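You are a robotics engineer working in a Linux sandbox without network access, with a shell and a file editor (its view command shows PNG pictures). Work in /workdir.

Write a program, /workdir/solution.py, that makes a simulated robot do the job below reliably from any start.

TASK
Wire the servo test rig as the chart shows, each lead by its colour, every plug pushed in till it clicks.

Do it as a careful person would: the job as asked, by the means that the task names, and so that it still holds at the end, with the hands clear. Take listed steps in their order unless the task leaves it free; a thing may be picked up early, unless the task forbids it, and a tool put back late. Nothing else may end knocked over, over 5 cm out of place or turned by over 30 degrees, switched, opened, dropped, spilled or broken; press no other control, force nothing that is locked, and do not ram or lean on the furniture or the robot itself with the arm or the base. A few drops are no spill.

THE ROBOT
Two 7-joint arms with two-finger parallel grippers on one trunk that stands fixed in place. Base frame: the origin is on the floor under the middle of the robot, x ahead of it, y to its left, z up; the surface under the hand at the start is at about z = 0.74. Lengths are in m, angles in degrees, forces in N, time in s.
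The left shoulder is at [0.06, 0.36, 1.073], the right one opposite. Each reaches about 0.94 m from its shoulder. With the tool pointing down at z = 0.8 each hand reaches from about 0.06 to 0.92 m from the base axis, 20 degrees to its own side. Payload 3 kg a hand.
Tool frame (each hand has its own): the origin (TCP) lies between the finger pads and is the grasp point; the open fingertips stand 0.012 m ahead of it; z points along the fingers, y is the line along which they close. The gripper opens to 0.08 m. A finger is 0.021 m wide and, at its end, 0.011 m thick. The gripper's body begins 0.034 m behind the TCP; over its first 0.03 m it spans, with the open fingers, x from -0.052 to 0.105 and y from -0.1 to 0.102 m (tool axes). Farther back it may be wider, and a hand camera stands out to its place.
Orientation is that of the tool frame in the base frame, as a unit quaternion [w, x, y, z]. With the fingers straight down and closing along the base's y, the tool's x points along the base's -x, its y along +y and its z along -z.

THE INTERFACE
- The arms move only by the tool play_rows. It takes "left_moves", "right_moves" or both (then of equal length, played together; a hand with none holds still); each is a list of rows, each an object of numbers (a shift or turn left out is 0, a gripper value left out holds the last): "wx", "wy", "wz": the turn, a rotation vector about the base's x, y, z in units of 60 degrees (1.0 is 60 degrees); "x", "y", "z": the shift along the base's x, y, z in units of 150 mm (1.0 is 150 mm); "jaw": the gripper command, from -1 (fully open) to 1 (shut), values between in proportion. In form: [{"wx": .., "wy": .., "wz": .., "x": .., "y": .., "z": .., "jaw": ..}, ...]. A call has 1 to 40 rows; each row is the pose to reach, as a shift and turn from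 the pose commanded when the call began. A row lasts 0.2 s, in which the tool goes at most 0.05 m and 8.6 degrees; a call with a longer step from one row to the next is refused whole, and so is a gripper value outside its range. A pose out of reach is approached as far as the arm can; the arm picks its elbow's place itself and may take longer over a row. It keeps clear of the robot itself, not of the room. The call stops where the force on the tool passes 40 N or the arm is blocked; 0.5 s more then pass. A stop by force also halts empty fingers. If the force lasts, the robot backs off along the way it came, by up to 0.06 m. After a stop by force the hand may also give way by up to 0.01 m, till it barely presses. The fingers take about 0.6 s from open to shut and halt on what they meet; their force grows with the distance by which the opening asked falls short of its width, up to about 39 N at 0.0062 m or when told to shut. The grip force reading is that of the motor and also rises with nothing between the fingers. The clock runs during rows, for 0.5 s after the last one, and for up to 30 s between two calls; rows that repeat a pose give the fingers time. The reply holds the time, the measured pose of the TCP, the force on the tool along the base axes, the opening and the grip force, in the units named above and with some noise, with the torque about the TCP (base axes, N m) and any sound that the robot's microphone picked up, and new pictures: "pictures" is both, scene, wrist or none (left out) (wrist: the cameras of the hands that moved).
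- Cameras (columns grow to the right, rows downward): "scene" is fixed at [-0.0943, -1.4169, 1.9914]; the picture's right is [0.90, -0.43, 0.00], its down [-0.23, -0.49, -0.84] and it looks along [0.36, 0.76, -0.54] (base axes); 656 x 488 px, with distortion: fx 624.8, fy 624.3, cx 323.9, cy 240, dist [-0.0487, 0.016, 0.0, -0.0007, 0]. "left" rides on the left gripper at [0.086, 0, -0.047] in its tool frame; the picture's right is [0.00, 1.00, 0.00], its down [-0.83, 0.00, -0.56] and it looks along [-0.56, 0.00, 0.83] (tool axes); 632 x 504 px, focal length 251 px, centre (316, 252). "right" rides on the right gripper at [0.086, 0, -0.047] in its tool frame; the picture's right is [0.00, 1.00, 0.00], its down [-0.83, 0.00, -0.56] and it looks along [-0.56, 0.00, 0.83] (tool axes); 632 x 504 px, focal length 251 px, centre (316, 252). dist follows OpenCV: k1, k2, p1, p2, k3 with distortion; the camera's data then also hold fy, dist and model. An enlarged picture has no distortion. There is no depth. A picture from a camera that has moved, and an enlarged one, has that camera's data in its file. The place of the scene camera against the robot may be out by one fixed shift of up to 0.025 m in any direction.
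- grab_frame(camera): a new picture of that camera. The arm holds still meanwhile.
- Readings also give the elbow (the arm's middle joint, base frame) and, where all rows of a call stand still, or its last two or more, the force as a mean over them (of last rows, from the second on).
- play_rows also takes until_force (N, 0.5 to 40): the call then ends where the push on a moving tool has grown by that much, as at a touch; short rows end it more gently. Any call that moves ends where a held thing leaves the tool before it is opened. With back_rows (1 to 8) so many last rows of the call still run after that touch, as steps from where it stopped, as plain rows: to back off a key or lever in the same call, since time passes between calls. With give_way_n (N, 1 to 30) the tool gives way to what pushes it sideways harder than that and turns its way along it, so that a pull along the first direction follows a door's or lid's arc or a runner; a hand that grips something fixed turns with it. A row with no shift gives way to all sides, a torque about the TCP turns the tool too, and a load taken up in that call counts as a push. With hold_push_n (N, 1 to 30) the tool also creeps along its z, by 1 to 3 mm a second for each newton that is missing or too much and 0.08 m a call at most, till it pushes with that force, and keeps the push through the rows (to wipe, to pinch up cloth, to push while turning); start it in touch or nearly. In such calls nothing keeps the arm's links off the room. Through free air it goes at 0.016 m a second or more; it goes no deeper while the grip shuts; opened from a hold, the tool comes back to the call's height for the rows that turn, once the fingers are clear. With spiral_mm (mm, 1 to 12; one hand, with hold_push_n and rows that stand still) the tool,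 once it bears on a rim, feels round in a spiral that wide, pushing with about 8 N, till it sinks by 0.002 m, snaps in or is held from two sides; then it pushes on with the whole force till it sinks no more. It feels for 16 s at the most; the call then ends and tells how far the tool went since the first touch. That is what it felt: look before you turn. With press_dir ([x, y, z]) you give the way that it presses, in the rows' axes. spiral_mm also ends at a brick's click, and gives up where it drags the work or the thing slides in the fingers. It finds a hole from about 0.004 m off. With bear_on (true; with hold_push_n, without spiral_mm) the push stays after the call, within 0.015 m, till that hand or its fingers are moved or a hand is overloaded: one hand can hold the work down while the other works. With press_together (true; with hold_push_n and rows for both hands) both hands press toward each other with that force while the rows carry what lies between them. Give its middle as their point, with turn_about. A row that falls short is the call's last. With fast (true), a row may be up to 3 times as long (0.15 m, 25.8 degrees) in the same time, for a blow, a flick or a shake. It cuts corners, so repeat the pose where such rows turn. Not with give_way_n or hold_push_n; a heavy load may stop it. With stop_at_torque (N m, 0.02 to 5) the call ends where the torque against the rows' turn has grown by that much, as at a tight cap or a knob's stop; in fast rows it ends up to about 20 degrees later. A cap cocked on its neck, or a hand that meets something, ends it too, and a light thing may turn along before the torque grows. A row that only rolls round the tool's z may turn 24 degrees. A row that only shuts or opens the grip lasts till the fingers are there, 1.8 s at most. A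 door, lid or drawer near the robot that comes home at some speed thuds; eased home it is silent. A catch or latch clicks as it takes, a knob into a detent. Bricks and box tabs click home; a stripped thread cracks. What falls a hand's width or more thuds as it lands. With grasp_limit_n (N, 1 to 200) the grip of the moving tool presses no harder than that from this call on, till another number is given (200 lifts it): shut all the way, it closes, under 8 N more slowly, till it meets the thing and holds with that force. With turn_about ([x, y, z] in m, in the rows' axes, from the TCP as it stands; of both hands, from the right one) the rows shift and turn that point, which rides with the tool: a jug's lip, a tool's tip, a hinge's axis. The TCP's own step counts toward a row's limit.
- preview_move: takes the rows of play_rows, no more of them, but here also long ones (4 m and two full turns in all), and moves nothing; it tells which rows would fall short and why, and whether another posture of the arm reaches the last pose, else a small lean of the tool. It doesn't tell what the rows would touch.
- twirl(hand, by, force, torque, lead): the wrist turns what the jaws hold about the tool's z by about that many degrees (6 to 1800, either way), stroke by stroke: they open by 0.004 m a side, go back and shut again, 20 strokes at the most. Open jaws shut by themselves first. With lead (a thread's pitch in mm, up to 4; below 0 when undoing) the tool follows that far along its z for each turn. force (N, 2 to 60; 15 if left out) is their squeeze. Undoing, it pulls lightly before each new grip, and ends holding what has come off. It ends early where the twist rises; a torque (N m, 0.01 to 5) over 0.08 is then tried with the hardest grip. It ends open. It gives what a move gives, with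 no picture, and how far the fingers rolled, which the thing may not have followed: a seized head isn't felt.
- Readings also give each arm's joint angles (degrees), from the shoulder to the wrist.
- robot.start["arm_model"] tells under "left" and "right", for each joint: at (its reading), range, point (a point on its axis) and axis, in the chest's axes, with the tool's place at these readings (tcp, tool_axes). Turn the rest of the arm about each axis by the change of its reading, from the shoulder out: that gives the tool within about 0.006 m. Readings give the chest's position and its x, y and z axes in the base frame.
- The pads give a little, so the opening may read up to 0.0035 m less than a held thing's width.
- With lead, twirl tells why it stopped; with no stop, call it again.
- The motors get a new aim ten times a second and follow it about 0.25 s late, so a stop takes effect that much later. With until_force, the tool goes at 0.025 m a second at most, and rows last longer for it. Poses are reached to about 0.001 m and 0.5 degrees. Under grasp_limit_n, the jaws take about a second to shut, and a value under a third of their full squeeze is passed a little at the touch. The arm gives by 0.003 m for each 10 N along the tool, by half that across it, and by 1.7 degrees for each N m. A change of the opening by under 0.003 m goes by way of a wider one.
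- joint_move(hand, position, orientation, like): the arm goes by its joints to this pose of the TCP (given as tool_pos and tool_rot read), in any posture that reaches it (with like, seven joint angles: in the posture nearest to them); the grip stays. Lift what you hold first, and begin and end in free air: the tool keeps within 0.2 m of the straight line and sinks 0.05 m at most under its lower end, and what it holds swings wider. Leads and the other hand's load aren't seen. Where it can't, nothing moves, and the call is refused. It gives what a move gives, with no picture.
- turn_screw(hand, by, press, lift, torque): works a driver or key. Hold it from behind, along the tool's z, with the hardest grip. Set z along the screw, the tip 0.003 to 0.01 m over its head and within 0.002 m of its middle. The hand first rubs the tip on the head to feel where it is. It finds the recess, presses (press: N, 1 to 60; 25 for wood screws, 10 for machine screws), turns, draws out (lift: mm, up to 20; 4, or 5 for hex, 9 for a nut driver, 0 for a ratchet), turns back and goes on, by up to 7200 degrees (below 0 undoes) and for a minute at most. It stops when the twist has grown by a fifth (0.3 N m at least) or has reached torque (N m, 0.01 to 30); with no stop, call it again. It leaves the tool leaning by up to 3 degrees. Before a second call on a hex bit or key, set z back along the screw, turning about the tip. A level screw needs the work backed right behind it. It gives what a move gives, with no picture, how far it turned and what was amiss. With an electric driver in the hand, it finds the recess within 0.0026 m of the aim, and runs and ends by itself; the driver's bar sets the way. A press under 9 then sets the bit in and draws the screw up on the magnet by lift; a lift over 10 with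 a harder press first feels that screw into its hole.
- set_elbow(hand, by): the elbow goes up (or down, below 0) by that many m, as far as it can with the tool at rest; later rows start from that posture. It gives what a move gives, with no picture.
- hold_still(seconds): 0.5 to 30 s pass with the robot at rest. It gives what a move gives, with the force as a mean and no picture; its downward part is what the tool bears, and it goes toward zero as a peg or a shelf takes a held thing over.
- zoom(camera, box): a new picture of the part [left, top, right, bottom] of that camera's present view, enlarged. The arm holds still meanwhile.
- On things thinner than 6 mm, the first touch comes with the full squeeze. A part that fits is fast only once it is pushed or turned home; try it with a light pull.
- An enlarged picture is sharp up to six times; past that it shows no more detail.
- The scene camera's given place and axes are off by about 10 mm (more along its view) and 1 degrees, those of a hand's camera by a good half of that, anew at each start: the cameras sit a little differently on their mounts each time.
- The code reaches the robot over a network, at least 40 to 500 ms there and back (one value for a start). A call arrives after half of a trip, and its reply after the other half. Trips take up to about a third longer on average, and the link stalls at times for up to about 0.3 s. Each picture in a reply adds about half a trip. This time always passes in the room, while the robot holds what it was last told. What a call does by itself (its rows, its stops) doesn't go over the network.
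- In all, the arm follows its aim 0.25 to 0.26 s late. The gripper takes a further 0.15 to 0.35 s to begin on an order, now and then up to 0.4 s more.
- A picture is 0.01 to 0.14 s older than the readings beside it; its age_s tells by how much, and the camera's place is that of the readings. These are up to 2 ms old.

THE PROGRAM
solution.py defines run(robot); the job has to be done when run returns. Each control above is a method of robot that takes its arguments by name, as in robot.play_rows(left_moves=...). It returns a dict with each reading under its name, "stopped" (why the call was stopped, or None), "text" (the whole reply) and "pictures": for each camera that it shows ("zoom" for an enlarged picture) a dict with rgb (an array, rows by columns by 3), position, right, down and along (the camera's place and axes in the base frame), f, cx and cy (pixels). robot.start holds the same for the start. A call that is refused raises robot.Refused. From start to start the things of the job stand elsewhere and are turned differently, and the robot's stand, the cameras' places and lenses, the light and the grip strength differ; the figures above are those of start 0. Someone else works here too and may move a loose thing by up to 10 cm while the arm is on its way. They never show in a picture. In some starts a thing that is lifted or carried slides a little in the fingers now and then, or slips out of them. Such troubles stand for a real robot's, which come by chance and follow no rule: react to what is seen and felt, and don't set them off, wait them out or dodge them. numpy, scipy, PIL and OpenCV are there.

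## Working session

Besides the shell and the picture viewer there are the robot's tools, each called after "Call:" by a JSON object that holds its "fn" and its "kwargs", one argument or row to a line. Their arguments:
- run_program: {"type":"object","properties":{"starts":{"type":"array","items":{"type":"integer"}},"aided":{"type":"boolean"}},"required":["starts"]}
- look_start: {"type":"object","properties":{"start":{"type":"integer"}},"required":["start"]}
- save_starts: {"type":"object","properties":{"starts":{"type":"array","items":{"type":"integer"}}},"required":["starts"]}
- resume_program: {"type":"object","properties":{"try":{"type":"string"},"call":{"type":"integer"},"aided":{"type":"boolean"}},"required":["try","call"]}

Start 0 reads:
clock: 0.0
left_tool_pos: [0.5664, 0.394, 1.115]
left_tool_rot: [0.0, 0.0, 1.0, 0.0]
left_force: [-0.8, -0.5, 0.4]
left_torque: [0.03, -0.02, -0.03]
left_grip_width: 0.08
left_finger_force: 0.0
left_joint angles: [-6.5, -8.6, 2.5, 121.9, 0.4, 66.7, -4.2]
left_elbow: [0.0958, 0.3618, 1.4002]
right_tool_pos: [0.544, -0.1265, 1.0853]
right_tool_rot: [0.0, 0.0, 1.0, 0.0]
right_force: [-0.7, 0.2, 0.1]
right_torque: [0.0, 0.0, 0.0]
right_grip_width: 0.0801
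right_finger_force: 0.1
right_joint angles: [18.9, -2.4, 6.8, 119.2, 0.3, 63.1, 25.5]
right_elbow: [0.1226, -0.3273, 1.394]
chest position: [0.0001, -0.0002, 1.0732]
chest axes: [[1.0, 0.0, 0.0], [0.0, 1.0, 0.0], [0.0, 0.0, 1.0]]
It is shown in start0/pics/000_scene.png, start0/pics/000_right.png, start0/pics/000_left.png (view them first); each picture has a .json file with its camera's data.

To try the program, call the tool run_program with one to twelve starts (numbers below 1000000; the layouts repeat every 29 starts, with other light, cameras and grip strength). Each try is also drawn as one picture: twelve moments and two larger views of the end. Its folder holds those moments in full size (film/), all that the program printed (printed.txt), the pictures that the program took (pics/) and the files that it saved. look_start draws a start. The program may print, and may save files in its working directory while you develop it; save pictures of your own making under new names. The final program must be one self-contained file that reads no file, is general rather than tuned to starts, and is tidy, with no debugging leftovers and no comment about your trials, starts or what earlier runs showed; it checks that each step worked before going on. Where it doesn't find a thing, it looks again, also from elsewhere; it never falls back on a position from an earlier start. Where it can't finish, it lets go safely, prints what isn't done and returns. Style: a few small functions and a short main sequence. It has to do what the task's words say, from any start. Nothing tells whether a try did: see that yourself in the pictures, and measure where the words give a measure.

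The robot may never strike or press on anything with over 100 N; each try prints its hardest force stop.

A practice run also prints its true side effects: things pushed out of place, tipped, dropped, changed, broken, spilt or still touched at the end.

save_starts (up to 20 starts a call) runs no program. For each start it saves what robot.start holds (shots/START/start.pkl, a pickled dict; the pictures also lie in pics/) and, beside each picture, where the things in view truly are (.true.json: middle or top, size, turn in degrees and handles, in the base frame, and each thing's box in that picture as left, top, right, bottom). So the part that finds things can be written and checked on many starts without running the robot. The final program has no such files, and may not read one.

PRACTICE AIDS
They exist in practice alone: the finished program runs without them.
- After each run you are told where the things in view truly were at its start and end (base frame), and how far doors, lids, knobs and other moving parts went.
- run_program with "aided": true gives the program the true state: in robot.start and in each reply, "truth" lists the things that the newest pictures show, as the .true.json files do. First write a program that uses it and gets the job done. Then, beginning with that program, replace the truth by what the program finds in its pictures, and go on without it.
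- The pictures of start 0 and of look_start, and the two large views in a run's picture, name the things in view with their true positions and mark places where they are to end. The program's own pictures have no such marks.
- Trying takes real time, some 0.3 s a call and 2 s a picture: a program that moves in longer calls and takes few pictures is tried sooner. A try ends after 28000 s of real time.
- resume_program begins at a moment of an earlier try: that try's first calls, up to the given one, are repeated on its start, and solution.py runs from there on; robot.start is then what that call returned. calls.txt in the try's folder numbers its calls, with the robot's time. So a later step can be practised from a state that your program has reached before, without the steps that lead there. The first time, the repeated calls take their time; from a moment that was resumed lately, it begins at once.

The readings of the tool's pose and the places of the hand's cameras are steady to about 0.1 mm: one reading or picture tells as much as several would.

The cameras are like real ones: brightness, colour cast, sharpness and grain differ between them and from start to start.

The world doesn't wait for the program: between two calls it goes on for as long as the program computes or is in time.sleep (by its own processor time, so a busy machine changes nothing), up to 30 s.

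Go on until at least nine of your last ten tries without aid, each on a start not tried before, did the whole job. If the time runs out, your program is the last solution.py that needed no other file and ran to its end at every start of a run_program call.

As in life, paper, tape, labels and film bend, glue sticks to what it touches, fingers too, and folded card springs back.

```bash
cd /workdir; ls -laR . | head -50; cat start0/pics/*.json; nproc; free -g
```

```text
.:
total 16
drwxr-xr-x  4 agent agent 4096 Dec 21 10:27 .
drwxr-xr-x 22 root  root  4096 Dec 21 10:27 ..
drwxr-xr-x  2 agent agent 4096 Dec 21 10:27 pics
drwxr-xr-x  3 agent agent 4096 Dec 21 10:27 start0

./pics:
total 8
drwxr-xr-x 2 agent agent 4096 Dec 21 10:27 .
drwxr-xr-x 4 agent agent 4096 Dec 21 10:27 ..

./start0:
total 12
drwxr-xr-x 3 agent agent 4096 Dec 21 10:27 .
drwxr-xr-x 4 agent agent 4096 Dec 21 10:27 ..
drwxr-xr-x 2 agent agent 4096 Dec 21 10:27 pics

./start0/pics:
total 1232
drwxr-xr-x 2 agent agent   4096 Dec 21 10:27 .
drwxr-xr-x 3 agent agent   4096 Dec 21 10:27 ..
-rw-r--r-- 1 agent agent    195 Jan  1  1970 000_left.json
-rw-r--r-- 1 agent agent 377338 Jan  1  1970 000_left.png
-rw-r--r-- 1 agent agent    194 Jan  1  1970 000_right.json
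-rw-r--r-- 1 agent agent 427762 Jan  1  1970 000_right.png
-rw-r--r-- 1 agent agent    274 Jan  1  1970 000_scene.json
-rw-r--r-- 1 agent agent 429461 Jan  1  1970 000_scene.png
{"position": [0.481, 0.3949, 1.1625], "right": [0.0007, 1.0, -0.0015], "down": [0.8272, 0.0003, 0.5621], "along": [0.5621, -0.0015, -0.8272], "f": 251.4, "cx": 316.0, "cy": 252.0, "age_s": 0.031}{"position": [0.4588, -0.1269, 1.132], "right": [0.0004, 1.0, -0.0012], "down": [0.827, 0.0004, 0.5621], "along": [0.5621, -0.0012, -0.827], "f": 251.4, "cx": 316.0, "cy": 252.0, "age_s": 0.036}{"position": [-0.0943, -1.4169, 1.9914], "right": [0.9046, -0.4263, 0.0], "down": [-0.2314, -0.4911, -0.8398], "along": [0.358, 0.7597, -0.5429], "f": 624.8, "cx": 323.9, "cy": 240.0, "fy": 624.3, "dist": [-0.0487, 0.016, 0.0, -0.0007, 0], "model": "radial", "age_s": 0.026}2
               total        used        free      shared  buff/cache   available
Mem:               3           0           3           0           0           3
Swap:              0           0           0
```

View /workdir/start0/pics/000_scene.png

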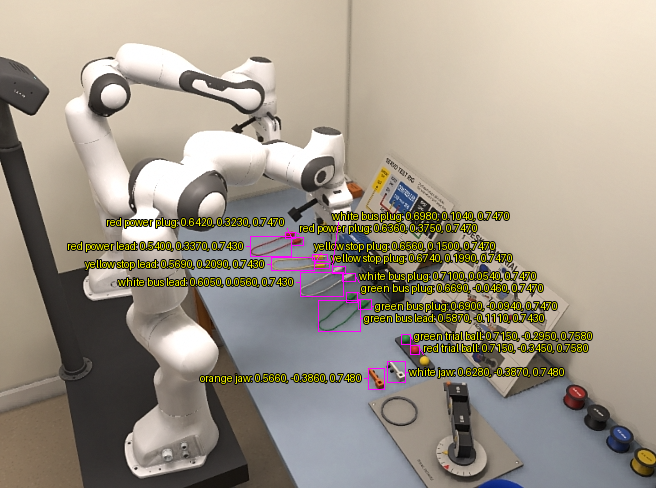

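View /workdir/start0/pics/000_right.png

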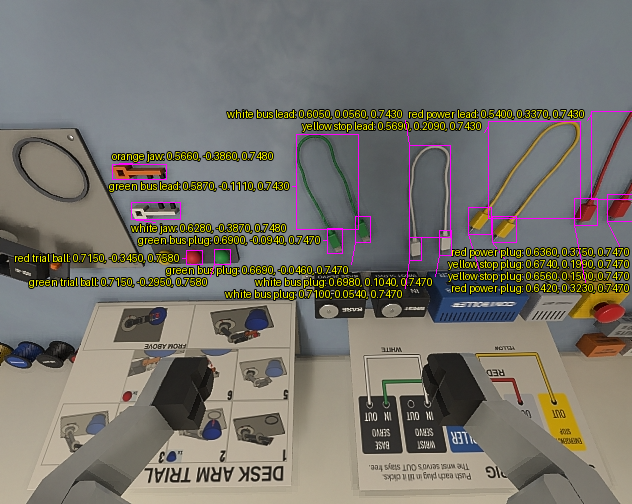

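View /workdir/start0/pics/000_left.png

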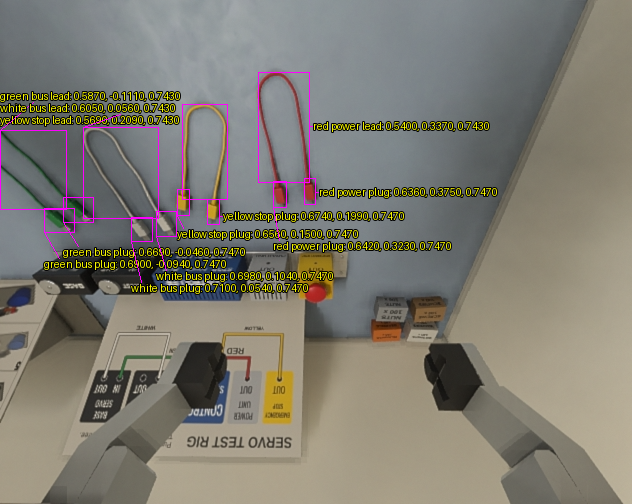

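Call:
{"fn": "save_starts", "kwargs": {
  "starts": [0,1,2,3,4,5,6,7,8,9,10,11,12,13,14,15,16,17,18,19]
}}

```text
shots/0: start.pkl, pics/000_scene.true.json, pics/000_right.true.json, pics/000_left.true.json
shots/1: start.pkl, pics/000_scene.true.json, pics/000_right.true.json, pics/000_left.true.json
shots/2: start.pkl, pics/000_scene.true.json, pics/000_right.true.json, pics/000_left.true.json
shots/3: start.pkl, pics/000_scene.true.json, pics/000_right.true.json, pics/000_left.true.json
shots/4: start.pkl, pics/000_scene.true.json, pics/000_right.true.json, pics/000_left.true.json
shots/5: start.pkl, pics/000_scene.true.json, pics/000_right.true.json, pics/000_left.true.json
shots/6: start.pkl, pics/000_scene.true.json, pics/000_right.true.json, pics/000_left.true.json
shots/7: start.pkl, pics/000_scene.true.json, pics/000_right.true.json, pics/000_left.true.json
shots/8: start.pkl, pics/000_scene.true.json, pics/000_right.true.json, pics/000_left.true.json
shots/9: start.pkl, pics/000_scene.true.json, pics/000_right.true.json, pics/000_left.true.json
shots/10: start.pkl, pics/000_scene.true.json, pics/000_right.true.json, pics/000_left.true.json
shots/11: start.pkl, pics/000_scene.true.json, pics/000_right.true.json, pics/000_left.true.json
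shots/12: start.pkl, pics/000_scene.true.json, pics/000_right.true.json, pics/000_left.true.json
shots/13: start.pkl, pics/000_scene.true.json, pics/000_right.true.json, pics/000_left.true.json
shots/14: start.pkl, pics/000_scene.true.json, pics/000_right.true.json, pics/000_left.true.json
shots/15: start.pkl, pics/000_scene.true.json, pics/000_right.true.json, pics/000_left.true.json
shots/16: start.pkl, pics/000_scene.true.json, pics/000_right.true.json, pics/000_left.true.json
shots/17: start.pkl, pics/000_scene.true.json, pics/000_right.true.json, pics/000_left.true.json
shots/18: start.pkl, pics/000_scene.true.json, pics/000_right.true.json, pics/000_left.true.json
shots/19: start.pkl, pics/000_scene.true.json, pics/000_right.true.json, pics/000_left.true.json
```

```bash
cd /workdir; ls -R shots | head -40; cat shots/0/pics/*right.true.json; python3 -c "
import pickle
d=pickle.load(open('shots/0/start.pkl','rb'))
for k,v in d.items():
    if k!='pictures': print(k,v)
print(d['pictures'].keys(), {k:(v if k!='rgb' else v.shape) for k,v in d['pictures']['left'].items()})
"; python3 -V; pip list 2>/dev/null
```

```text
shots:
0
1
10
11
12
13
14
15
16
17
18
19
2
3
4
5
6
7
8
9

shots/0:
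pics
start.pkl

shots/0/pics:
000_left.json
000_left.png
000_left.true.json
000_right.json
000_right.png
000_right.true.json
000_scene.json
000_scene.png
000_scene.true.json

shots/1:
pics
start.pkl
{"time_s": 0.0, "things": [{"name": "yellow stop lead", "centre": [0.569, 0.209, 0.743], "corners": [[0.511, 0.207, 0.742], [0.633, 0.158, 0.747], [0.651, 0.207, 0.747], [0.525, 0.248, 0.742]], "top_z": 0.748, "box": [488, 121, 580, 218]}, {"name": "yellow stop plug", "centre": [0.674, 0.199, 0.747], "size": [0.016, 0.015, 0.052], "yaw": -110.0, "tilt": 90, "foot_top_z": [0.74, 0.755], "box": [492, 216, 516, 242]}, {"name": "yellow stop plug", "centre": [0.656, 0.15, 0.747], "size": [0.016, 0.015, 0.052], "yaw": -110.0, "tilt": 90, "foot_top_z": [0.74, 0.755], "box": [468, 207, 491, 234]}, {"name": "red power lead", "centre": [0.54, 0.337, 0.743], "corners": [[0.476, 0.346, 0.742], [0.479, 0.313, 0.742], [0.62, 0.321, 0.747], [0.614, 0.373, 0.747]], "top_z": 0.748, "box": [591, 111, 632, 199]}, {"name": "red power plug", "centre": [0.636, 0.375, 0.747], "size": [0.016, 0.015, 0.048], "yaw": -83.0, "tilt": 90, "foot_top_z": [0.74, 0.755], "box": [607, 194, 632, 221]}, {"name": "red power plug", "centre": [0.642, 0.323, 0.747], "size": [0.016, 0.015, 0.048], "yaw": -83.0, "tilt": 90, "foot_top_z": [0.74, 0.755], "box": [574, 198, 597, 225]}, {"name": "green bus lead", "centre": [0.587, -0.111, 0.743], "corners": [[0.522, -0.116, 0.742], [0.537, -0.15, 0.742], [0.668, -0.103, 0.747], [0.647, -0.056, 0.747]], "top_z": 0.748, "box": [296, 134, 358, 229]}, {"name": "green bus plug", "centre": [0.669, -0.046, 0.747], "size": [0.016, 0.015, 0.051], "yaw": -66.0, "tilt": 90, "foot_top_z": [0.74, 0.755], "box": [355, 216, 370, 242]}, {"name": "green bus plug", "centre": [0.69, -0.094,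 0.747], "size": [0.016, 0.015, 0.051], "yaw": -66.0, "tilt": 90, "foot_top_z": [0.74, 0.755], "box": [327, 228, 342, 253]}, {"name": "white bus lead", "centre": [0.605, 0.056, 0.743], "corners": [[0.541, 0.062, 0.742], [0.545, 0.029, 0.742], [0.687, 0.048, 0.747], [0.675, 0.099, 0.747]], "top_z": 0.748, "box": [409, 145, 450, 237]}, {"name": "white bus plug", "centre": [0.698, 0.104, 0.747], "size": [0.016, 0.015, 0.051], "yaw": -77.0, "tilt": 90, "foot_top_z": [0.74, 0.755], "box": [439, 230, 451, 255]}, {"name": "white bus plug", "centre": [0.71, 0.054, 0.747], "size": [0.016, 0.015, 0.051], "yaw": -77.0, "tilt": 90, "foot_top_z": [0.74, 0.755], "box": [409, 237, 421, 260]}, {"name": "green trial ball", "centre": [0.715, -0.295, 0.758], "size": [0.026, 0.026, 0.026], "yaw": 90.0, "tilt": 0, "foot_top_z": [0.744, 0.771], "box": [214, 249, 230, 264]}, {"name": "red trial ball", "centre": [0.715, -0.345, 0.758], "size": [0.026, 0.026, 0.026], "yaw": 90.0, "tilt": 0, "foot_top_z": [0.744, 0.771], "box": [186, 250, 202, 264]}, {"name": "orange jaw", "centre": [0.566, -0.386, 0.748], "size": [0.064, 0.05, 0.016], "yaw": 120.0, "tilt": 0, "foot_top_z": [0.74, 0.756], "box": [112, 164, 166, 179]}, {"name": "white jaw", "centre": [0.628, -0.387, 0.748], "size": [0.066, 0.044, 0.016], "yaw": 120.0, "tilt": 0, "foot_top_z": [0.74, 0.756], "box": [131, 202, 180, 219]}]}stopped None
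text clock: 0.0
left_tool_pos: [0.5664, 0.394, 1.115]
left_tool_rot: [0.0, 0.0, 1.0, 0.0]
left_force: [-0.8, -0.5, 0.4]
left_torque: [0.03, -0.02, -0.03]
left_grip_width: 0.08
left_finger_force: 0.0
left_joint angles: [-6.5, -8.6, 2.5, 121.9, 0.4, 66.7, -4.2]
left_elbow: [0.0958, 0.3618, 1.4002]
right_tool_pos: [0.544, -0.1265, 1.0853]
right_tool_rot: [0.0, 0.0, 1.0, 0.0]
right_force: [-0.7, 0.2, 0.1]
right_torque: [0.0, 0.0, 0.0]
right_grip_width: 0.0801
right_finger_force: 0.1
right_joint angles: [18.9, -2.4, 6.8, 119.2, 0.3, 63.1, 25.5]
right_elbow: [0.1226, -0.3273, 1.394]
chest position: [0.0001, -0.0002, 1.0732]
chest axes: [[1.0, 0.0, 0.0], [0.0, 1.0, 0.0], [0.0, 0.0, 1.0]]
clock 0.0
left_tool_pos [0.5664, 0.394, 1.115]
left_tool_rot [0.0, 0.0, 1.0, 0.0]
left_force [-0.8, -0.5, 0.4]
left_torque [0.03, -0.02, -0.03]
left_grip_width 0.08
left_finger_force 0.0
left_joint angles [-6.5, -8.6, 2.5, 121.9, 0.4, 66.7, -4.2]
left_elbow [0.0958, 0.3618, 1.4002]
right_tool_pos [0.544, -0.1265, 1.0853]
right_tool_rot [0.0, 0.0, 1.0, 0.0]
right_force [-0.7, 0.2, 0.1]
right_torque [0.0, 0.0, 0.0]
right_grip_width 0.0801
right_finger_force 0.1
right_joint angles [18.9, -2.4, 6.8, 119.2, 0.3, 63.1, 25.5]
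right_elbow [0.1226, -0.3273, 1.394]
chest position [0.0001, -0.0002, 1.0732]
chest axes [[1.0, 0.0, 0.0], [0.0, 1.0, 0.0], [0.0, 0.0, 1.0]]
arm_model {'left': {'at': [-6.51, -8.64, 2.53, 121.91, 0.41, 66.73, -4.18], 'range': [[-164.0, 164.0], [-99.0, 99.0], [-164.0, 164.0], [6.0, 174.0], [-164.0, 164.0], [-33.0, 179.0], [-209.0, 119.0]], 'point': [[0.06, 0.36, 0.0], [0.06, 0.36, 0.0], [0.0128, 0.3546, 0.3124], [0.0942, 0.3602, 0.3248], [0.4786, 0.3877, 0.2489], [0.4786, 0.3877, 0.2489], [0.5663, 0.3941, 0.1419]], 'axis': [[0.0, 0.0, -1.0], [-0.1134, 0.9936, 0.0], [0.1493, 0.017, -0.9886], [-0.0699, 0.9975, 0.0066], [-0.9162, -0.0669, 0.3951], [-0.0728, 0.9974, 0.0], [0.0001, 0.0, 1.0]], 'slides': [False, False, False, False, False, False, False], 'tcp': [0.5663, 0.3941, 0.0419], 'tool_axes': [[-1.0, 0.0001, 0.0001], [0.0001, 1.0, 0.0], [-0.0001, 0.0, -1.0]]}, 'right': {'at': [18.88, -2.37, 6.79, 119.23, 0.31, 63.13, 25.52], 'range': [[-164.0, 164.0], [-99.0, 99.0], [-164.0, 164.0], [6.0, 174.0], [-164.0, 164.0], [-33.0, 179.0], [-209.0, 119.0]], 'point': [[0.06, -0.36, 0.0], [0.06, -0.36, 0.0], [0.0476, -0.3642, 0.3157], [0.1219, -0.3285, 0.3191], [0.4645, -0.1645, 0.2191], [0.4645, -0.1645, 0.2191], [0.5439, -0.1266, 0.1121]], 'axis': [[0.0, 0.0, 1.0], [-0.3236, 0.9462, 0.0], [-0.0391, -0.0134, 0.9991], [-0.433, 0.9014, -0.0049], [0.805, 0.3843, -0.452], [-0.4308, 0.9025, 0.0], [0.0, 0.0, -1.0]], 'slides': [False, False, False, False, False, False, False], 'tcp': [0.5439, -0.1266, 0.0121], 'tool_axes': [[-1.0, 0.0, 0.0], [0.0, 1.0, 0.0], [0.0, 0.0, -1.0]]}}
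dict_keys(['scene', 'right', 'left']) {'position': array([0.481 , 0.3949, 1.1625]), 'right': array([ 7.0e-04,  1.0e+00, -1.5e-03]), 'down': array([8.272e-01, 3.000e-04, 5.621e-01]), 'along': array([ 0.5621, -0.0015, -0.8272]), 'f': 251.4, 'cx': 316.0, 'cy': 252.0, 'age_s': 0.031, 'rgb': (504, 632, 3)}
Python 3.13.15
```

Call:
{"fn": "save_starts", "kwargs": {
  "starts": [20,21,22,23,24,25,26,27,28,29,30,31]
}}

```text
shots/20: start.pkl, pics/000_scene.true.json, pics/000_right.true.json, pics/000_left.true.json
shots/21: start.pkl, pics/000_scene.true.json, pics/000_right.true.json, pics/000_left.true.json
shots/22: start.pkl, pics/000_scene.true.json, pics/000_right.true.json, pics/000_left.true.json
shots/23: start.pkl, pics/000_scene.true.json, pics/000_right.true.json, pics/000_left.true.json
shots/24: start.pkl, pics/000_scene.true.json, pics/000_right.true.json, pics/000_left.true.json
shots/25: start.pkl, pics/000_scene.true.json, pics/000_right.true.json, pics/000_left.true.json
shots/26: start.pkl, pics/000_scene.true.json, pics/000_right.true.json, pics/000_left.true.json
shots/27: start.pkl, pics/000_scene.true.json, pics/000_right.true.json, pics/000_left.true.json
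shots/28: start.pkl, pics/000_scene.true.json, pics/000_right.true.json, pics/000_left.true.json
shots/29: start.pkl, pics/000_scene.true.json, pics/000_right.true.json, pics/000_left.true.json
shots/30: start.pkl, pics/000_scene.true.json, pics/000_right.true.json, pics/000_left.true.json
shots/31: start.pkl, pics/000_scene.true.json, pics/000_right.true.json, pics/000_left.true.json
```

```bash
cd /workdir; python3 -c "
import cv2, numpy as np
for part in range(2):
  ims=[]
  for s in range(1+part*6,7+part*6):
    a=[cv2.imread(f'shots/{s}/pics/000_{c}.png') for c in ('left','right')]
    a=[cv2.rotate(x,cv2.ROTATE_180) for x in a]
    ims.append(np.hstack(a))
  cv2.imwrite(f'pics/m{part}.png',cv2.resize(np.vstack([np.hstack(ims[i*2:i*2+2]) for i in range(3)]),None,fx=.78,fy=.78,interpolation=cv2.INTER_AREA))
"; python3 -c "import scipy,cv2,numpy,PIL;print(scipy.__version__,cv2.__version__,numpy.__version__)"; python3 -c "import matplotlib"; python3 -c "import mujoco"
```

```text
1.16.1 4.12.0 2.3.5Traceback (most recent call last):
  File "<string>", line 1, in <module>
    import matplotlib
ModuleNotFoundError: No module named 'matplotlib'
```

View /workdir/pics/m0.png

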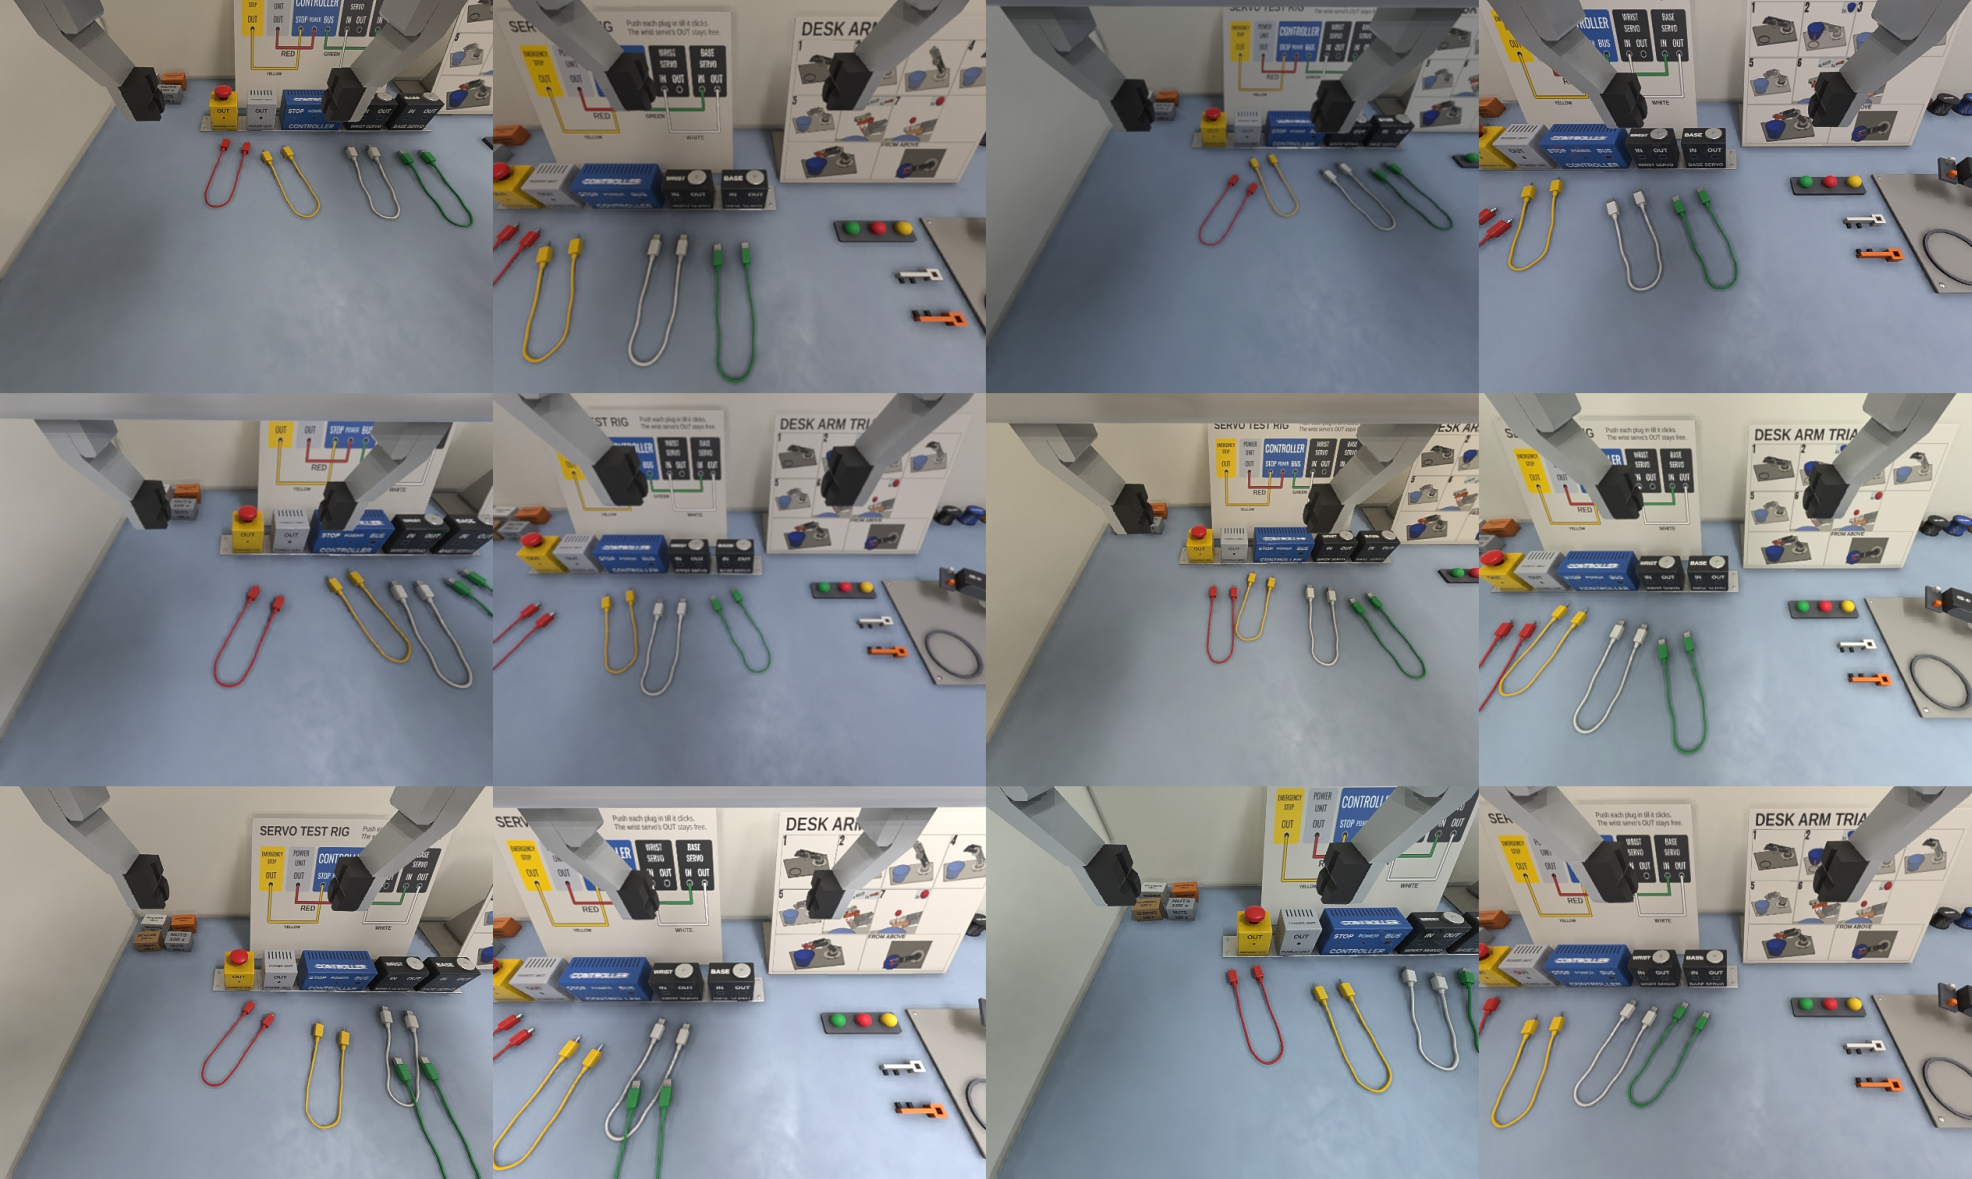

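```bash
cd /workdir; python3 -c "
import cv2, numpy as np, pickle
# top-down rectified views
def rect(p):
    X,Y=np.meshgrid(np.linspace(0.95,0.35,360),np.linspace(0.5,-0.3,480),indexing='ij')
    P=np.stack([X,Y,np.full_like(X,0.745)],-1)-p['position']
    z=P@p['along']; u=P@p['right']/z*p['f']+p['cx']; v=P@p['down']/z*p['f']+p['cy']
    return cv2.remap(p['rgb'][...,::-1],u.astype('f'),v.astype('f'),cv2.INTER_LINEAR)
ims=[]
for s in range(32):
    d=pickle.load(open(f'shots/{s}/start.pkl','rb'))
    a=rect(d['pictures']['left']);b=rect(d['pictures']['right'])
    o=a.copy(); m=(b.sum(-1)>0); m[:,:220]&=(a.sum(-1)==0)[:,:220]; o[m]=b[m]
    cv2.putText(o,str(s),(5,350),0,1,(0,0,255),2)
    ims.append(o)
for k in range(2):
    cv2.imwrite(f'pics/t{k}.png',np.vstack([np.hstack(ims[k*16+i*4:k*16+i*4+4]) for i in range(4)]))
"
```

```text
(no output)
```

View /workdir/pics/t0.png

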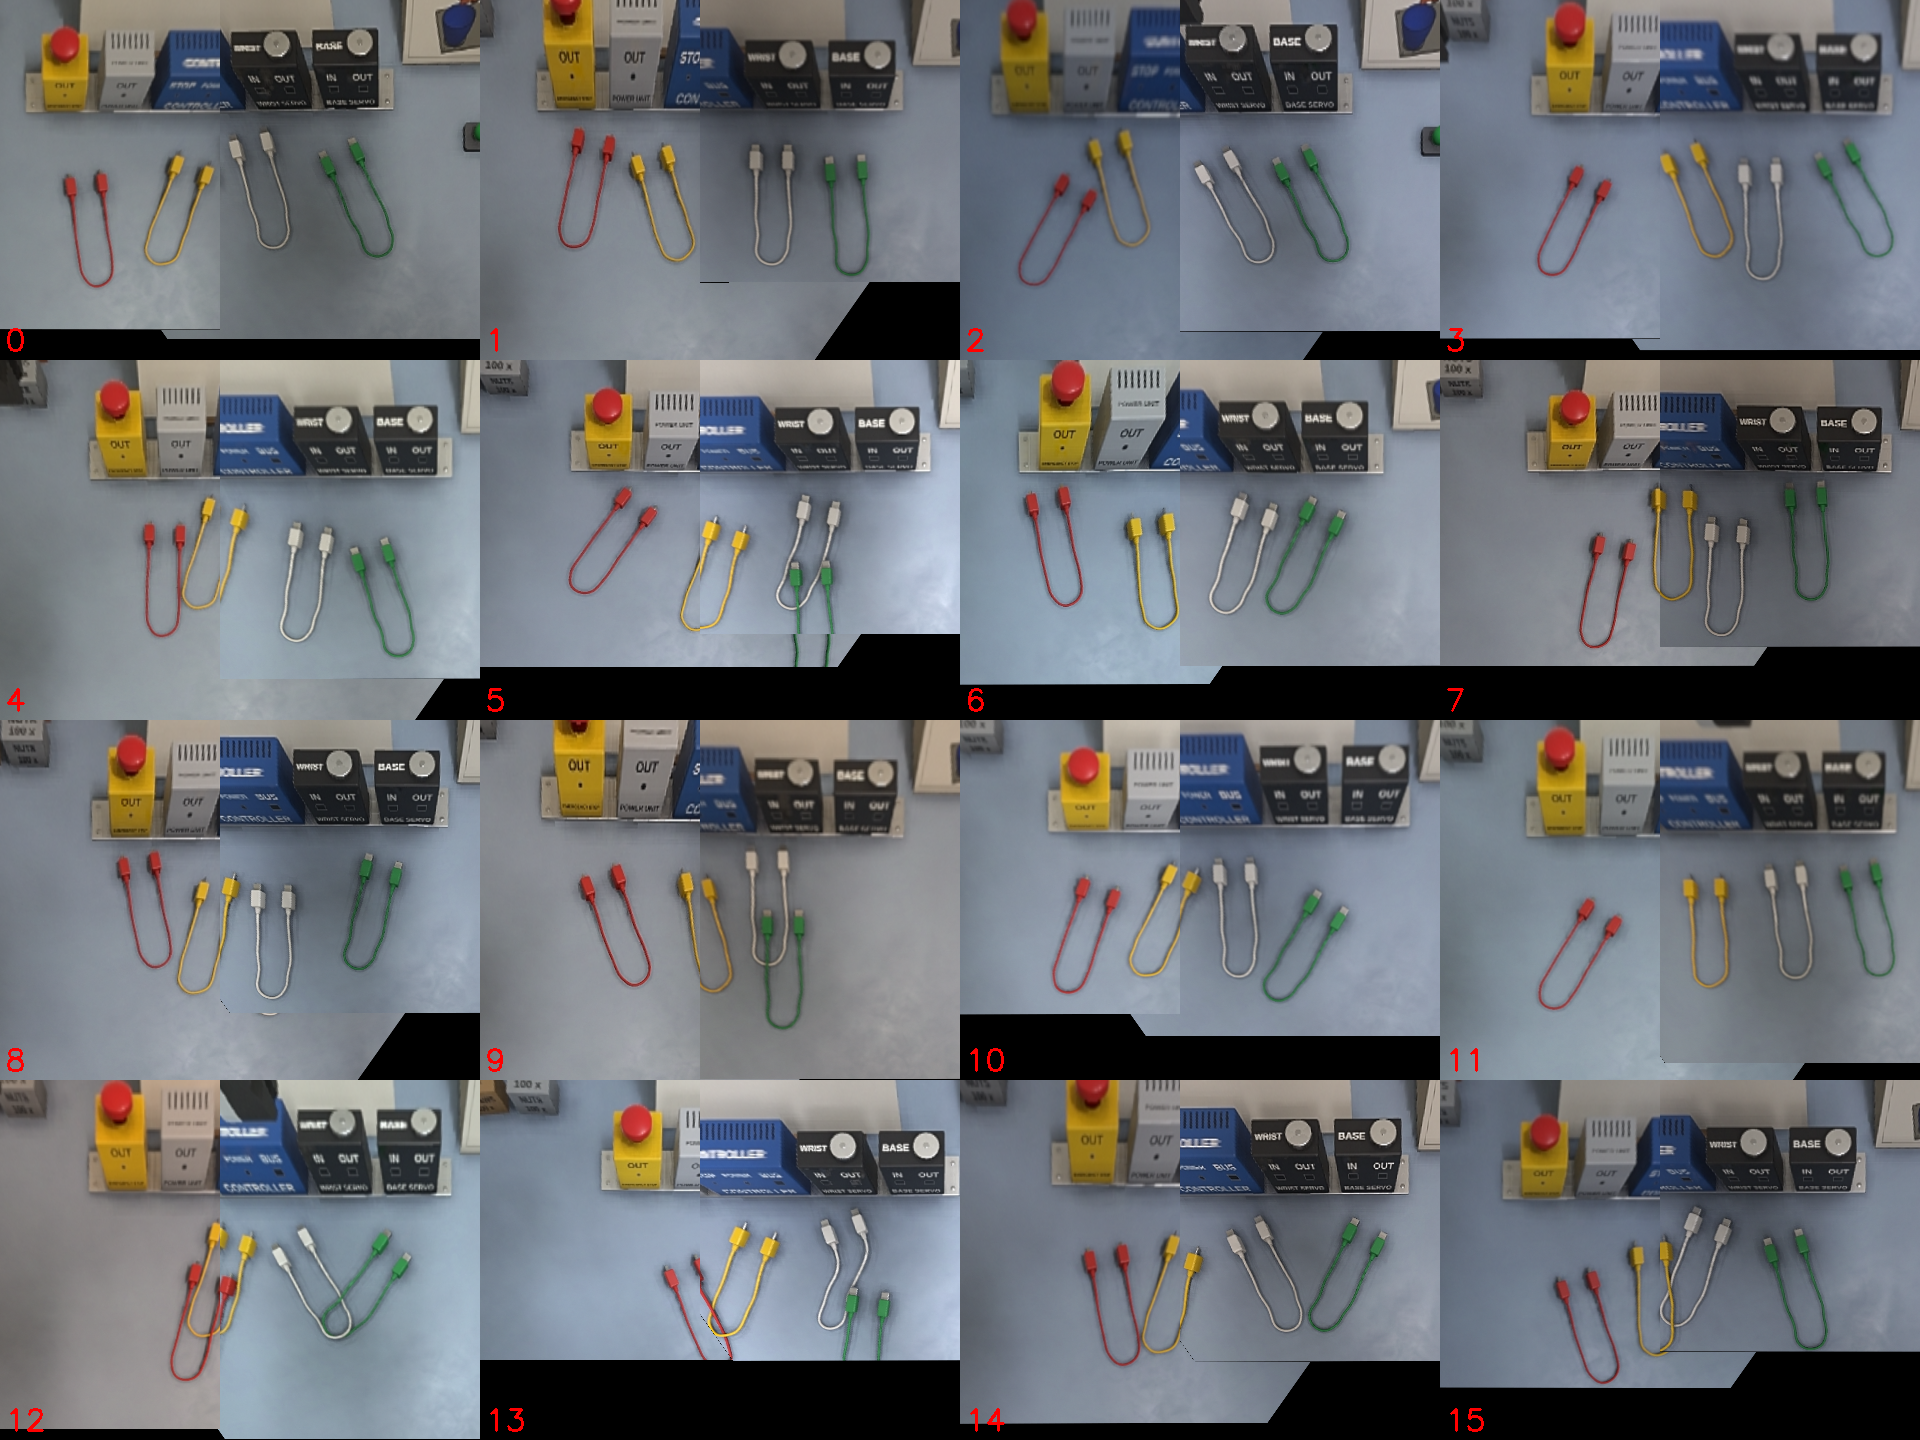

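View /workdir/pics/t1.png

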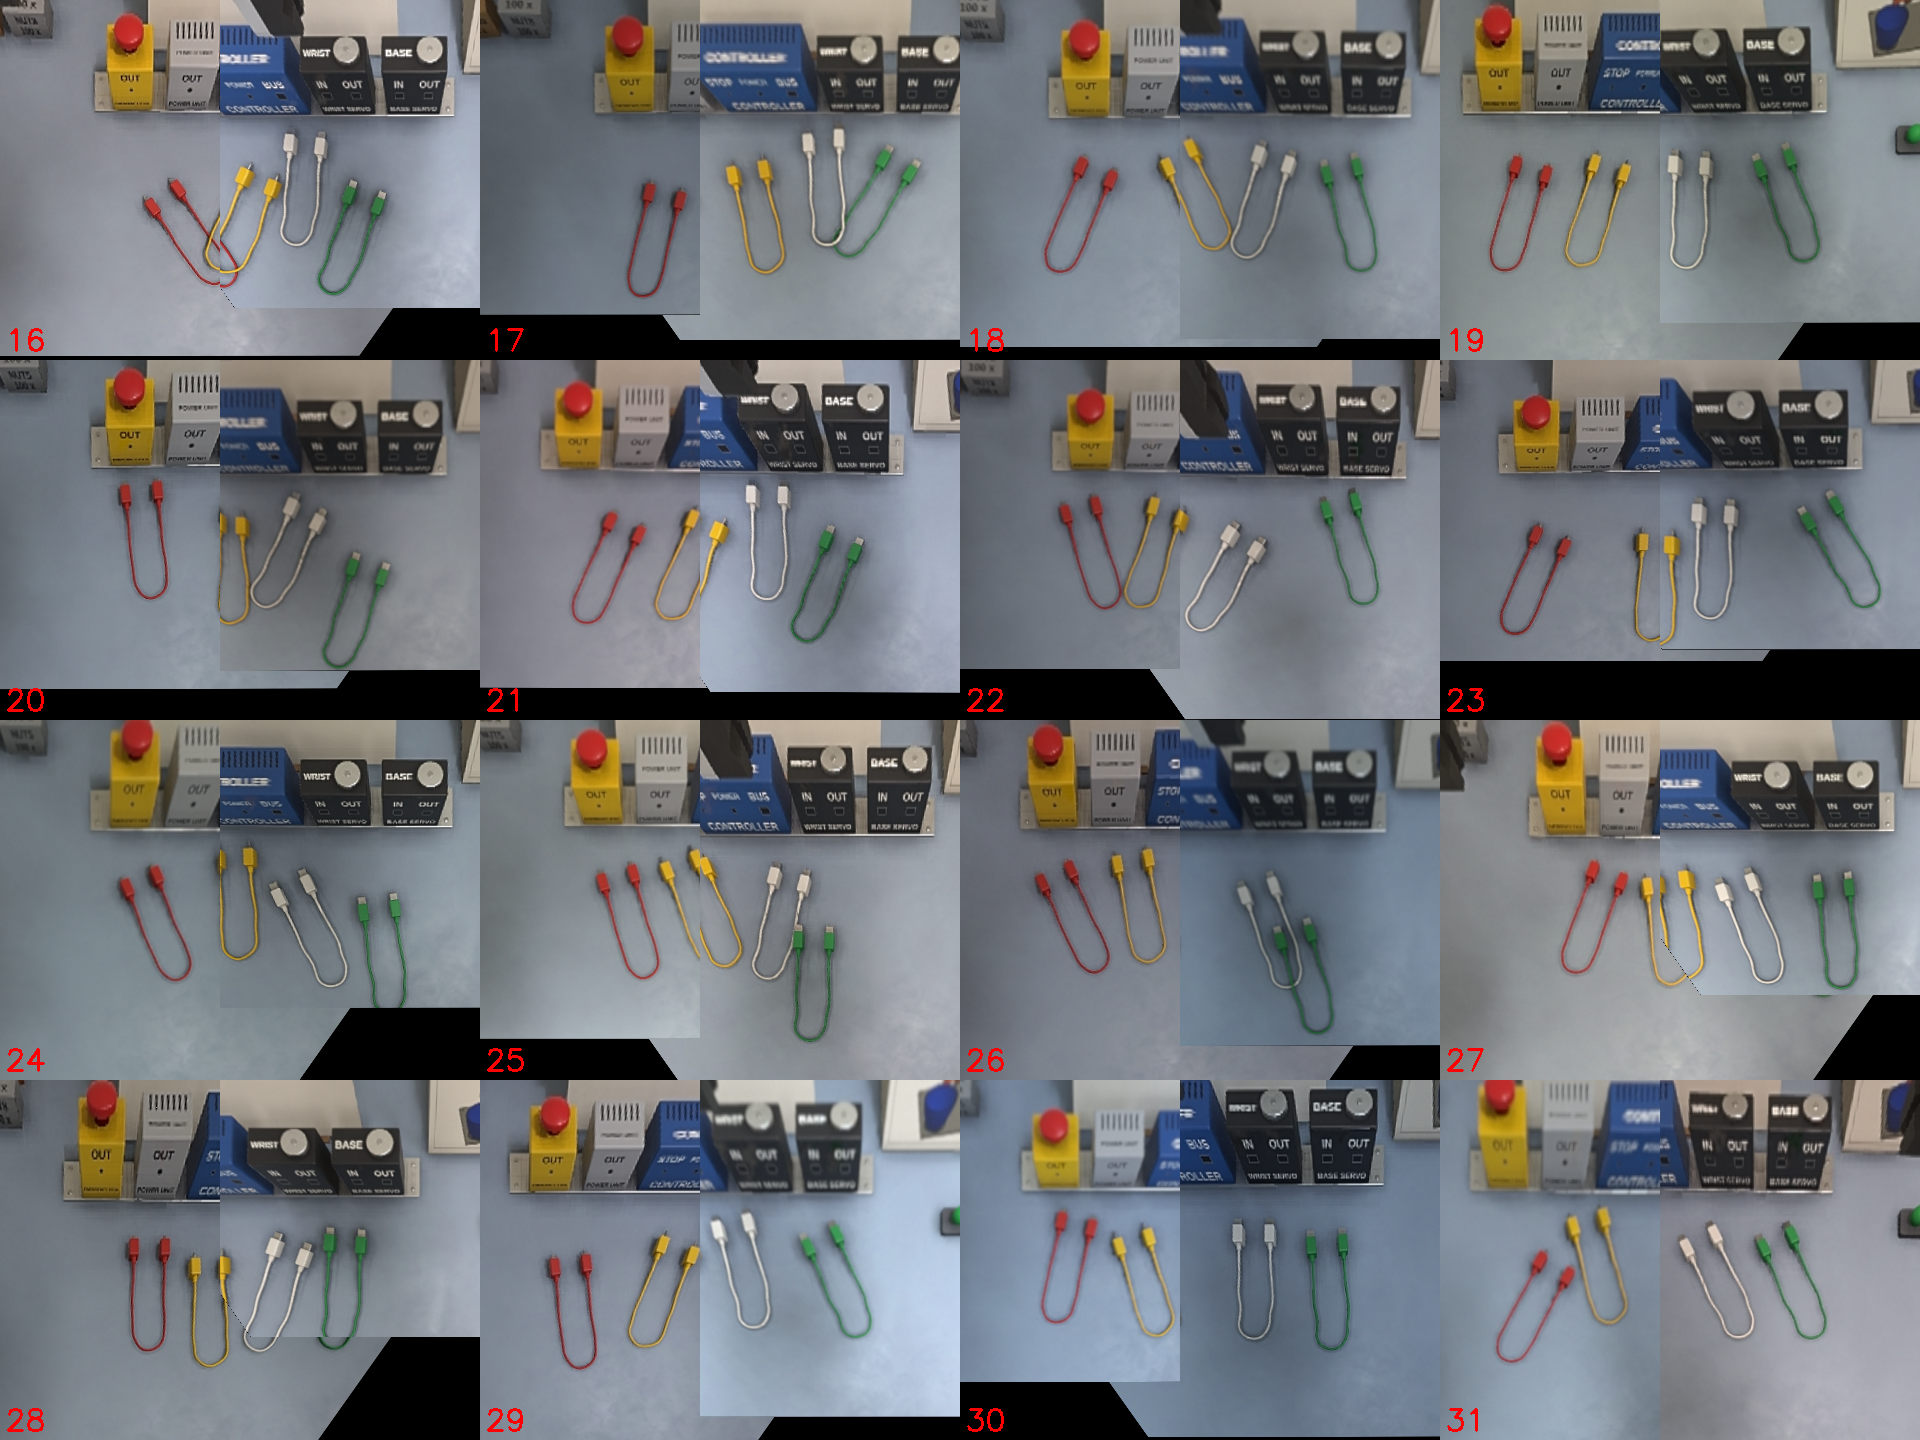

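```bash
cd /workdir; python3 -c "
import cv2, numpy as np, pickle
def rect(p):
    S,Y=np.meshgrid(np.linspace(0.30,0.0,200),np.linspace(0.42,-0.15,380),indexing='ij')
    P=np.stack([0.88+S*0.3,Y,0.76+S*0.95],-1)-p['position']
    z=P@p['along']; u=P@p['right']/z*p['f']+p['cx']; v=P@p['down']/z*p['f']+p['cy']
    return cv2.remap(p['rgb'][...,::-1],u.astype('f'),v.astype('f'),cv2.INTER_LINEAR)
ims=[]
for s in range(30):
    d=pickle.load(open(f'shots/{s}/start.pkl','rb'))
    o=rect(d['pictures']['right' if s%2 else 'left'])
    cv2.putText(o,str(s),(5,190),0,1,(0,0,255),2)
    ims.append(o)
    print(s,d['left_tool_pos'],d['right_tool_pos'],d['left_tool_rot'],d['chest position'],[ (round(d['pictures'][c]['f']),d['pictures'][c]['cx'],d['pictures'][c]['rgb'].shape, d['pictures'][c].get('dist')) for c in ('left','right')])
cv2.imwrite(f'pics/c.png',np.vstack([np.hstack(ims[i*5:i*5+5]) for i in range(6)]))
"
```

```text
0 [0.5664, 0.394, 1.115] [0.544, -0.1265, 1.0853] [0.0, 0.0, 1.0, 0.0] [0.0001, -0.0002, 1.0732] [(251, 316.0, (504, 632, 3), None), (251, 316.0, (504, 632, 3), None)]
1 [0.4269, 0.2868, 1.0226] [0.6381, -0.1254, 1.0691] [0.0, 0.0, 1.0, 0.0] [0.0001, 0.0, 1.073] [(251, 316.0, (504, 632, 3), None), (251, 316.0, (504, 632, 3), None)]
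2 [0.4212, 0.3335, 1.0775] [0.546, -0.1287, 1.0316] [0.0, 0.0, 1.0, 0.0] [0.0002, 0.0001, 1.073] [(251, 316.0, (504, 632, 3), None), (251, 316.0, (504, 632, 3), None)]
3 [0.5314, 0.2885, 1.0169] [0.5289, -0.1932, 1.0978] [0.0, 0.0, 1.0, 0.0] [-0.0, 0.0, 1.0732] [(251, 316.0, (504, 632, 3), None), (251, 316.0, (504, 632, 3), None)]
4 [0.4762, 0.2061, 1.1058] [0.5816, -0.2215, 1.0934] [0.0, 0.0, 1.0, 0.0] [0.0001, -0.0001, 1.073] [(251, 316.0, (504, 632, 3), None), (251, 316.0, (504, 632, 3), None)]
5 [0.5999, 0.2687, 1.1001] [0.6497, -0.1963, 1.066] [0.0, -0.001, 1.0, 0.0] [0.0001, -0.0, 1.0731] [(251, 316.0, (504, 632, 3), None), (251, 316.0, (504, 632, 3), None)]
6 [0.5586, 0.3809, 1.0259] [0.5996, -0.1776, 1.0833] [0.0, 0.0, 1.0, 0.0] [-0.0, 0.0001, 1.0731] [(251, 316.0, (504, 632, 3), None), (251, 316.0, (504, 632, 3), None)]
7 [0.6035, 0.3444, 1.1058] [0.633, -0.1929, 1.09] [0.0, 0.0, 1.0, 0.0] [-0.0002, 0.0002, 1.0731] [(251, 316.0, (504, 632, 3), None), (251, 316.0, (504, 632, 3), None)]
8 [0.4676, 0.2934, 1.0951] [0.6091, -0.1839, 1.0345] [0.0, 0.0, 1.0, 0.0] [0.0, 0.0001, 1.073] [(251, 316.0, (504, 632, 3), None), (251, 316.0, (504, 632, 3), None)]
9 [0.4477, 0.3093, 1.0349] [0.5187, -0.1122, 1.1191] [0.0, 0.0, 1.0, 0.0] [0.0001, -0.0002, 1.0729] [(251, 316.0, (504, 632, 3), None), (251, 316.0, (504, 632, 3), None)]
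10 [0.6212, 0.2616, 1.088] [0.5771, -0.1276, 1.051] [0.0, 0.0, 1.0, 0.0] [-0.0, 0.0, 1.0727] [(251, 316.0, (504, 632, 3), None), (251, 316.0, (504, 632, 3), None)]
11 [0.4945, 0.2585, 1.0692] [0.5344, -0.2073, 1.0668] [0.0, 0.0, 1.0, 0.0] [-0.0001, 0.0001, 1.073] [(251, 316.0, (504, 632, 3), None), (251, 316.0, (504, 632, 3), None)]
12 [0.522, 0.2314, 1.0426] [0.5047, -0.194, 1.0523] [0.0, 0.0, 1.0, 0.0] [0.0, 0.0001, 1.0731] [(251, 316.0, (504, 632, 3), None), (251, 316.0, (504, 632, 3), None)]
13 [0.6383, 0.2149, 1.0494] [0.6431, -0.2716, 1.0855] [0.0, 0.0, 1.0, 0.0] [-0.0, 0.0, 1.0732] [(251, 316.0, (504, 632, 3), None), (251, 316.0, (504, 632, 3), None)]
14 [0.5233, 0.281, 1.0197] [0.6287, -0.1783, 1.0178] [0.0, 0.0, 1.0, 0.0] [0.0001, -0.0001, 1.0731] [(251, 316.0, (504, 632, 3), None), (251, 316.0, (504, 632, 3), None)]
15 [0.5972, 0.3589, 1.0775] [0.6549, -0.1413, 1.0776] [0.0, 0.0, 1.0, 0.0] [-0.0001, 0.0, 1.0729] [(251, 316.0, (504, 632, 3), None), (251, 316.0, (504, 632, 3), None)]
16 [0.5154, 0.2547, 1.0884] [0.5852, -0.1832, 1.0236] [0.0, 0.0, 1.0, 0.0] [0.0, 0.0, 1.073] [(251, 316.0, (504, 632, 3), None), (251, 316.0, (504, 632, 3), None)]
17 [0.5808, 0.2142, 1.0519] [0.5435, -0.1844, 1.0868] [0.0, 0.0, 1.0, 0.0] [0.0, 0.0, 1.073] [(251, 316.0, (504, 632, 3), None), (251, 316.0, (504, 632, 3), None)]
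18 [0.5309, 0.2616, 1.0909] [0.537, -0.1637, 1.042] [0.0, 0.0, 1.0, 0.0] [0.0, 0.0001, 1.0731] [(251, 316.0, (504, 632, 3), None), (251, 316.0, (504, 632, 3), None)]
19 [0.4314, 0.3697, 1.1109] [0.5616, -0.1275, 1.0303] [0.0, 0.0, 1.0, 0.0] [-0.0002, -0.0, 1.0731] [(251, 316.0, (504, 632, 3), None), (251, 316.0, (504, 632, 3), None)]
20 [0.5597, 0.2809, 1.0745] [0.5867, -0.1473, 1.0567] [0.0, 0.0, 1.0, 0.0] [0.0, -0.0003, 1.073] [(251, 316.0, (504, 632, 3), None), (251, 316.0, (504, 632, 3), None)]
21 [0.5666, 0.3231, 1.1063] [0.5439, -0.1783, 1.0249] [0.0, 0.0, 1.0, 0.0] [0.0002, 0.0001, 1.0729] [(251, 316.0, (504, 632, 3), None), (251, 316.0, (504, 632, 3), None)]
22 [0.5977, 0.2776, 1.1028] [0.4978, -0.1663, 1.0223] [0.0, 0.0, 1.0, 0.0] [0.0, 0.0001, 1.073] [(251, 316.0, (504, 632, 3), None), (251, 316.0, (504, 632, 3), None)]
23 [0.6108, 0.3362, 1.1106] [0.6174, -0.1697, 1.0315] [0.0, 0.0, 1.0, 0.0] [-0.0001, 0.0002, 1.073] [(251, 316.0, (504, 632, 3), None), (251, 316.0, (504, 632, 3), None)]
24 [0.4991, 0.3262, 1.0526] [0.6329, -0.1535, 1.0957] [0.0, 0.0, 1.0, 0.0] [-0.0001, 0.0001, 1.073] [(251, 316.0, (504, 632, 3), None), (251, 316.0, (504, 632, 3), None)]
25 [0.5729, 0.2314, 1.0624] [0.4958, -0.15, 1.0497] [0.0, 0.0, 1.0, 0.0] [0.0001, -0.0002, 1.0729] [(251, 316.0, (504, 632, 3), None), (251, 316.0, (504, 632, 3), None)]
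26 [0.4735, 0.271, 1.097] [0.5589, -0.1463, 1.0426] [0.0, 0.0, 1.0, 0.0] [-0.0001, 0.0001, 1.0731] [(251, 316.0, (504, 632, 3), None), (251, 316.0, (504, 632, 3), None)]
27 [0.463, 0.2279, 1.0533] [0.6411, -0.2365, 1.0326] [0.0, 0.0, 1.0, 0.0] [-0.0, 0.0001, 1.0731] [(251, 316.0, (504, 632, 3), None), (251, 316.0, (504, 632, 3), None)]
28 [0.4347, 0.332, 1.0462] [0.6672, -0.2023, 1.0141] [0.0, 0.0, 1.0, 0.0] [-0.0001, -0.0001, 1.0729] [(251, 316.0, (504, 632, 3), None), (251, 316.0, (504, 632, 3), None)]
29 [0.4967, 0.4324, 1.1181] [0.5369, -0.1042, 1.0206] [0.0, 0.0, 1.0, 0.0] [0.0001, 0.0001, 1.0729] [(251, 316.0, (504, 632, 3), None), (251, 316.0, (504, 632, 3), None)]
```

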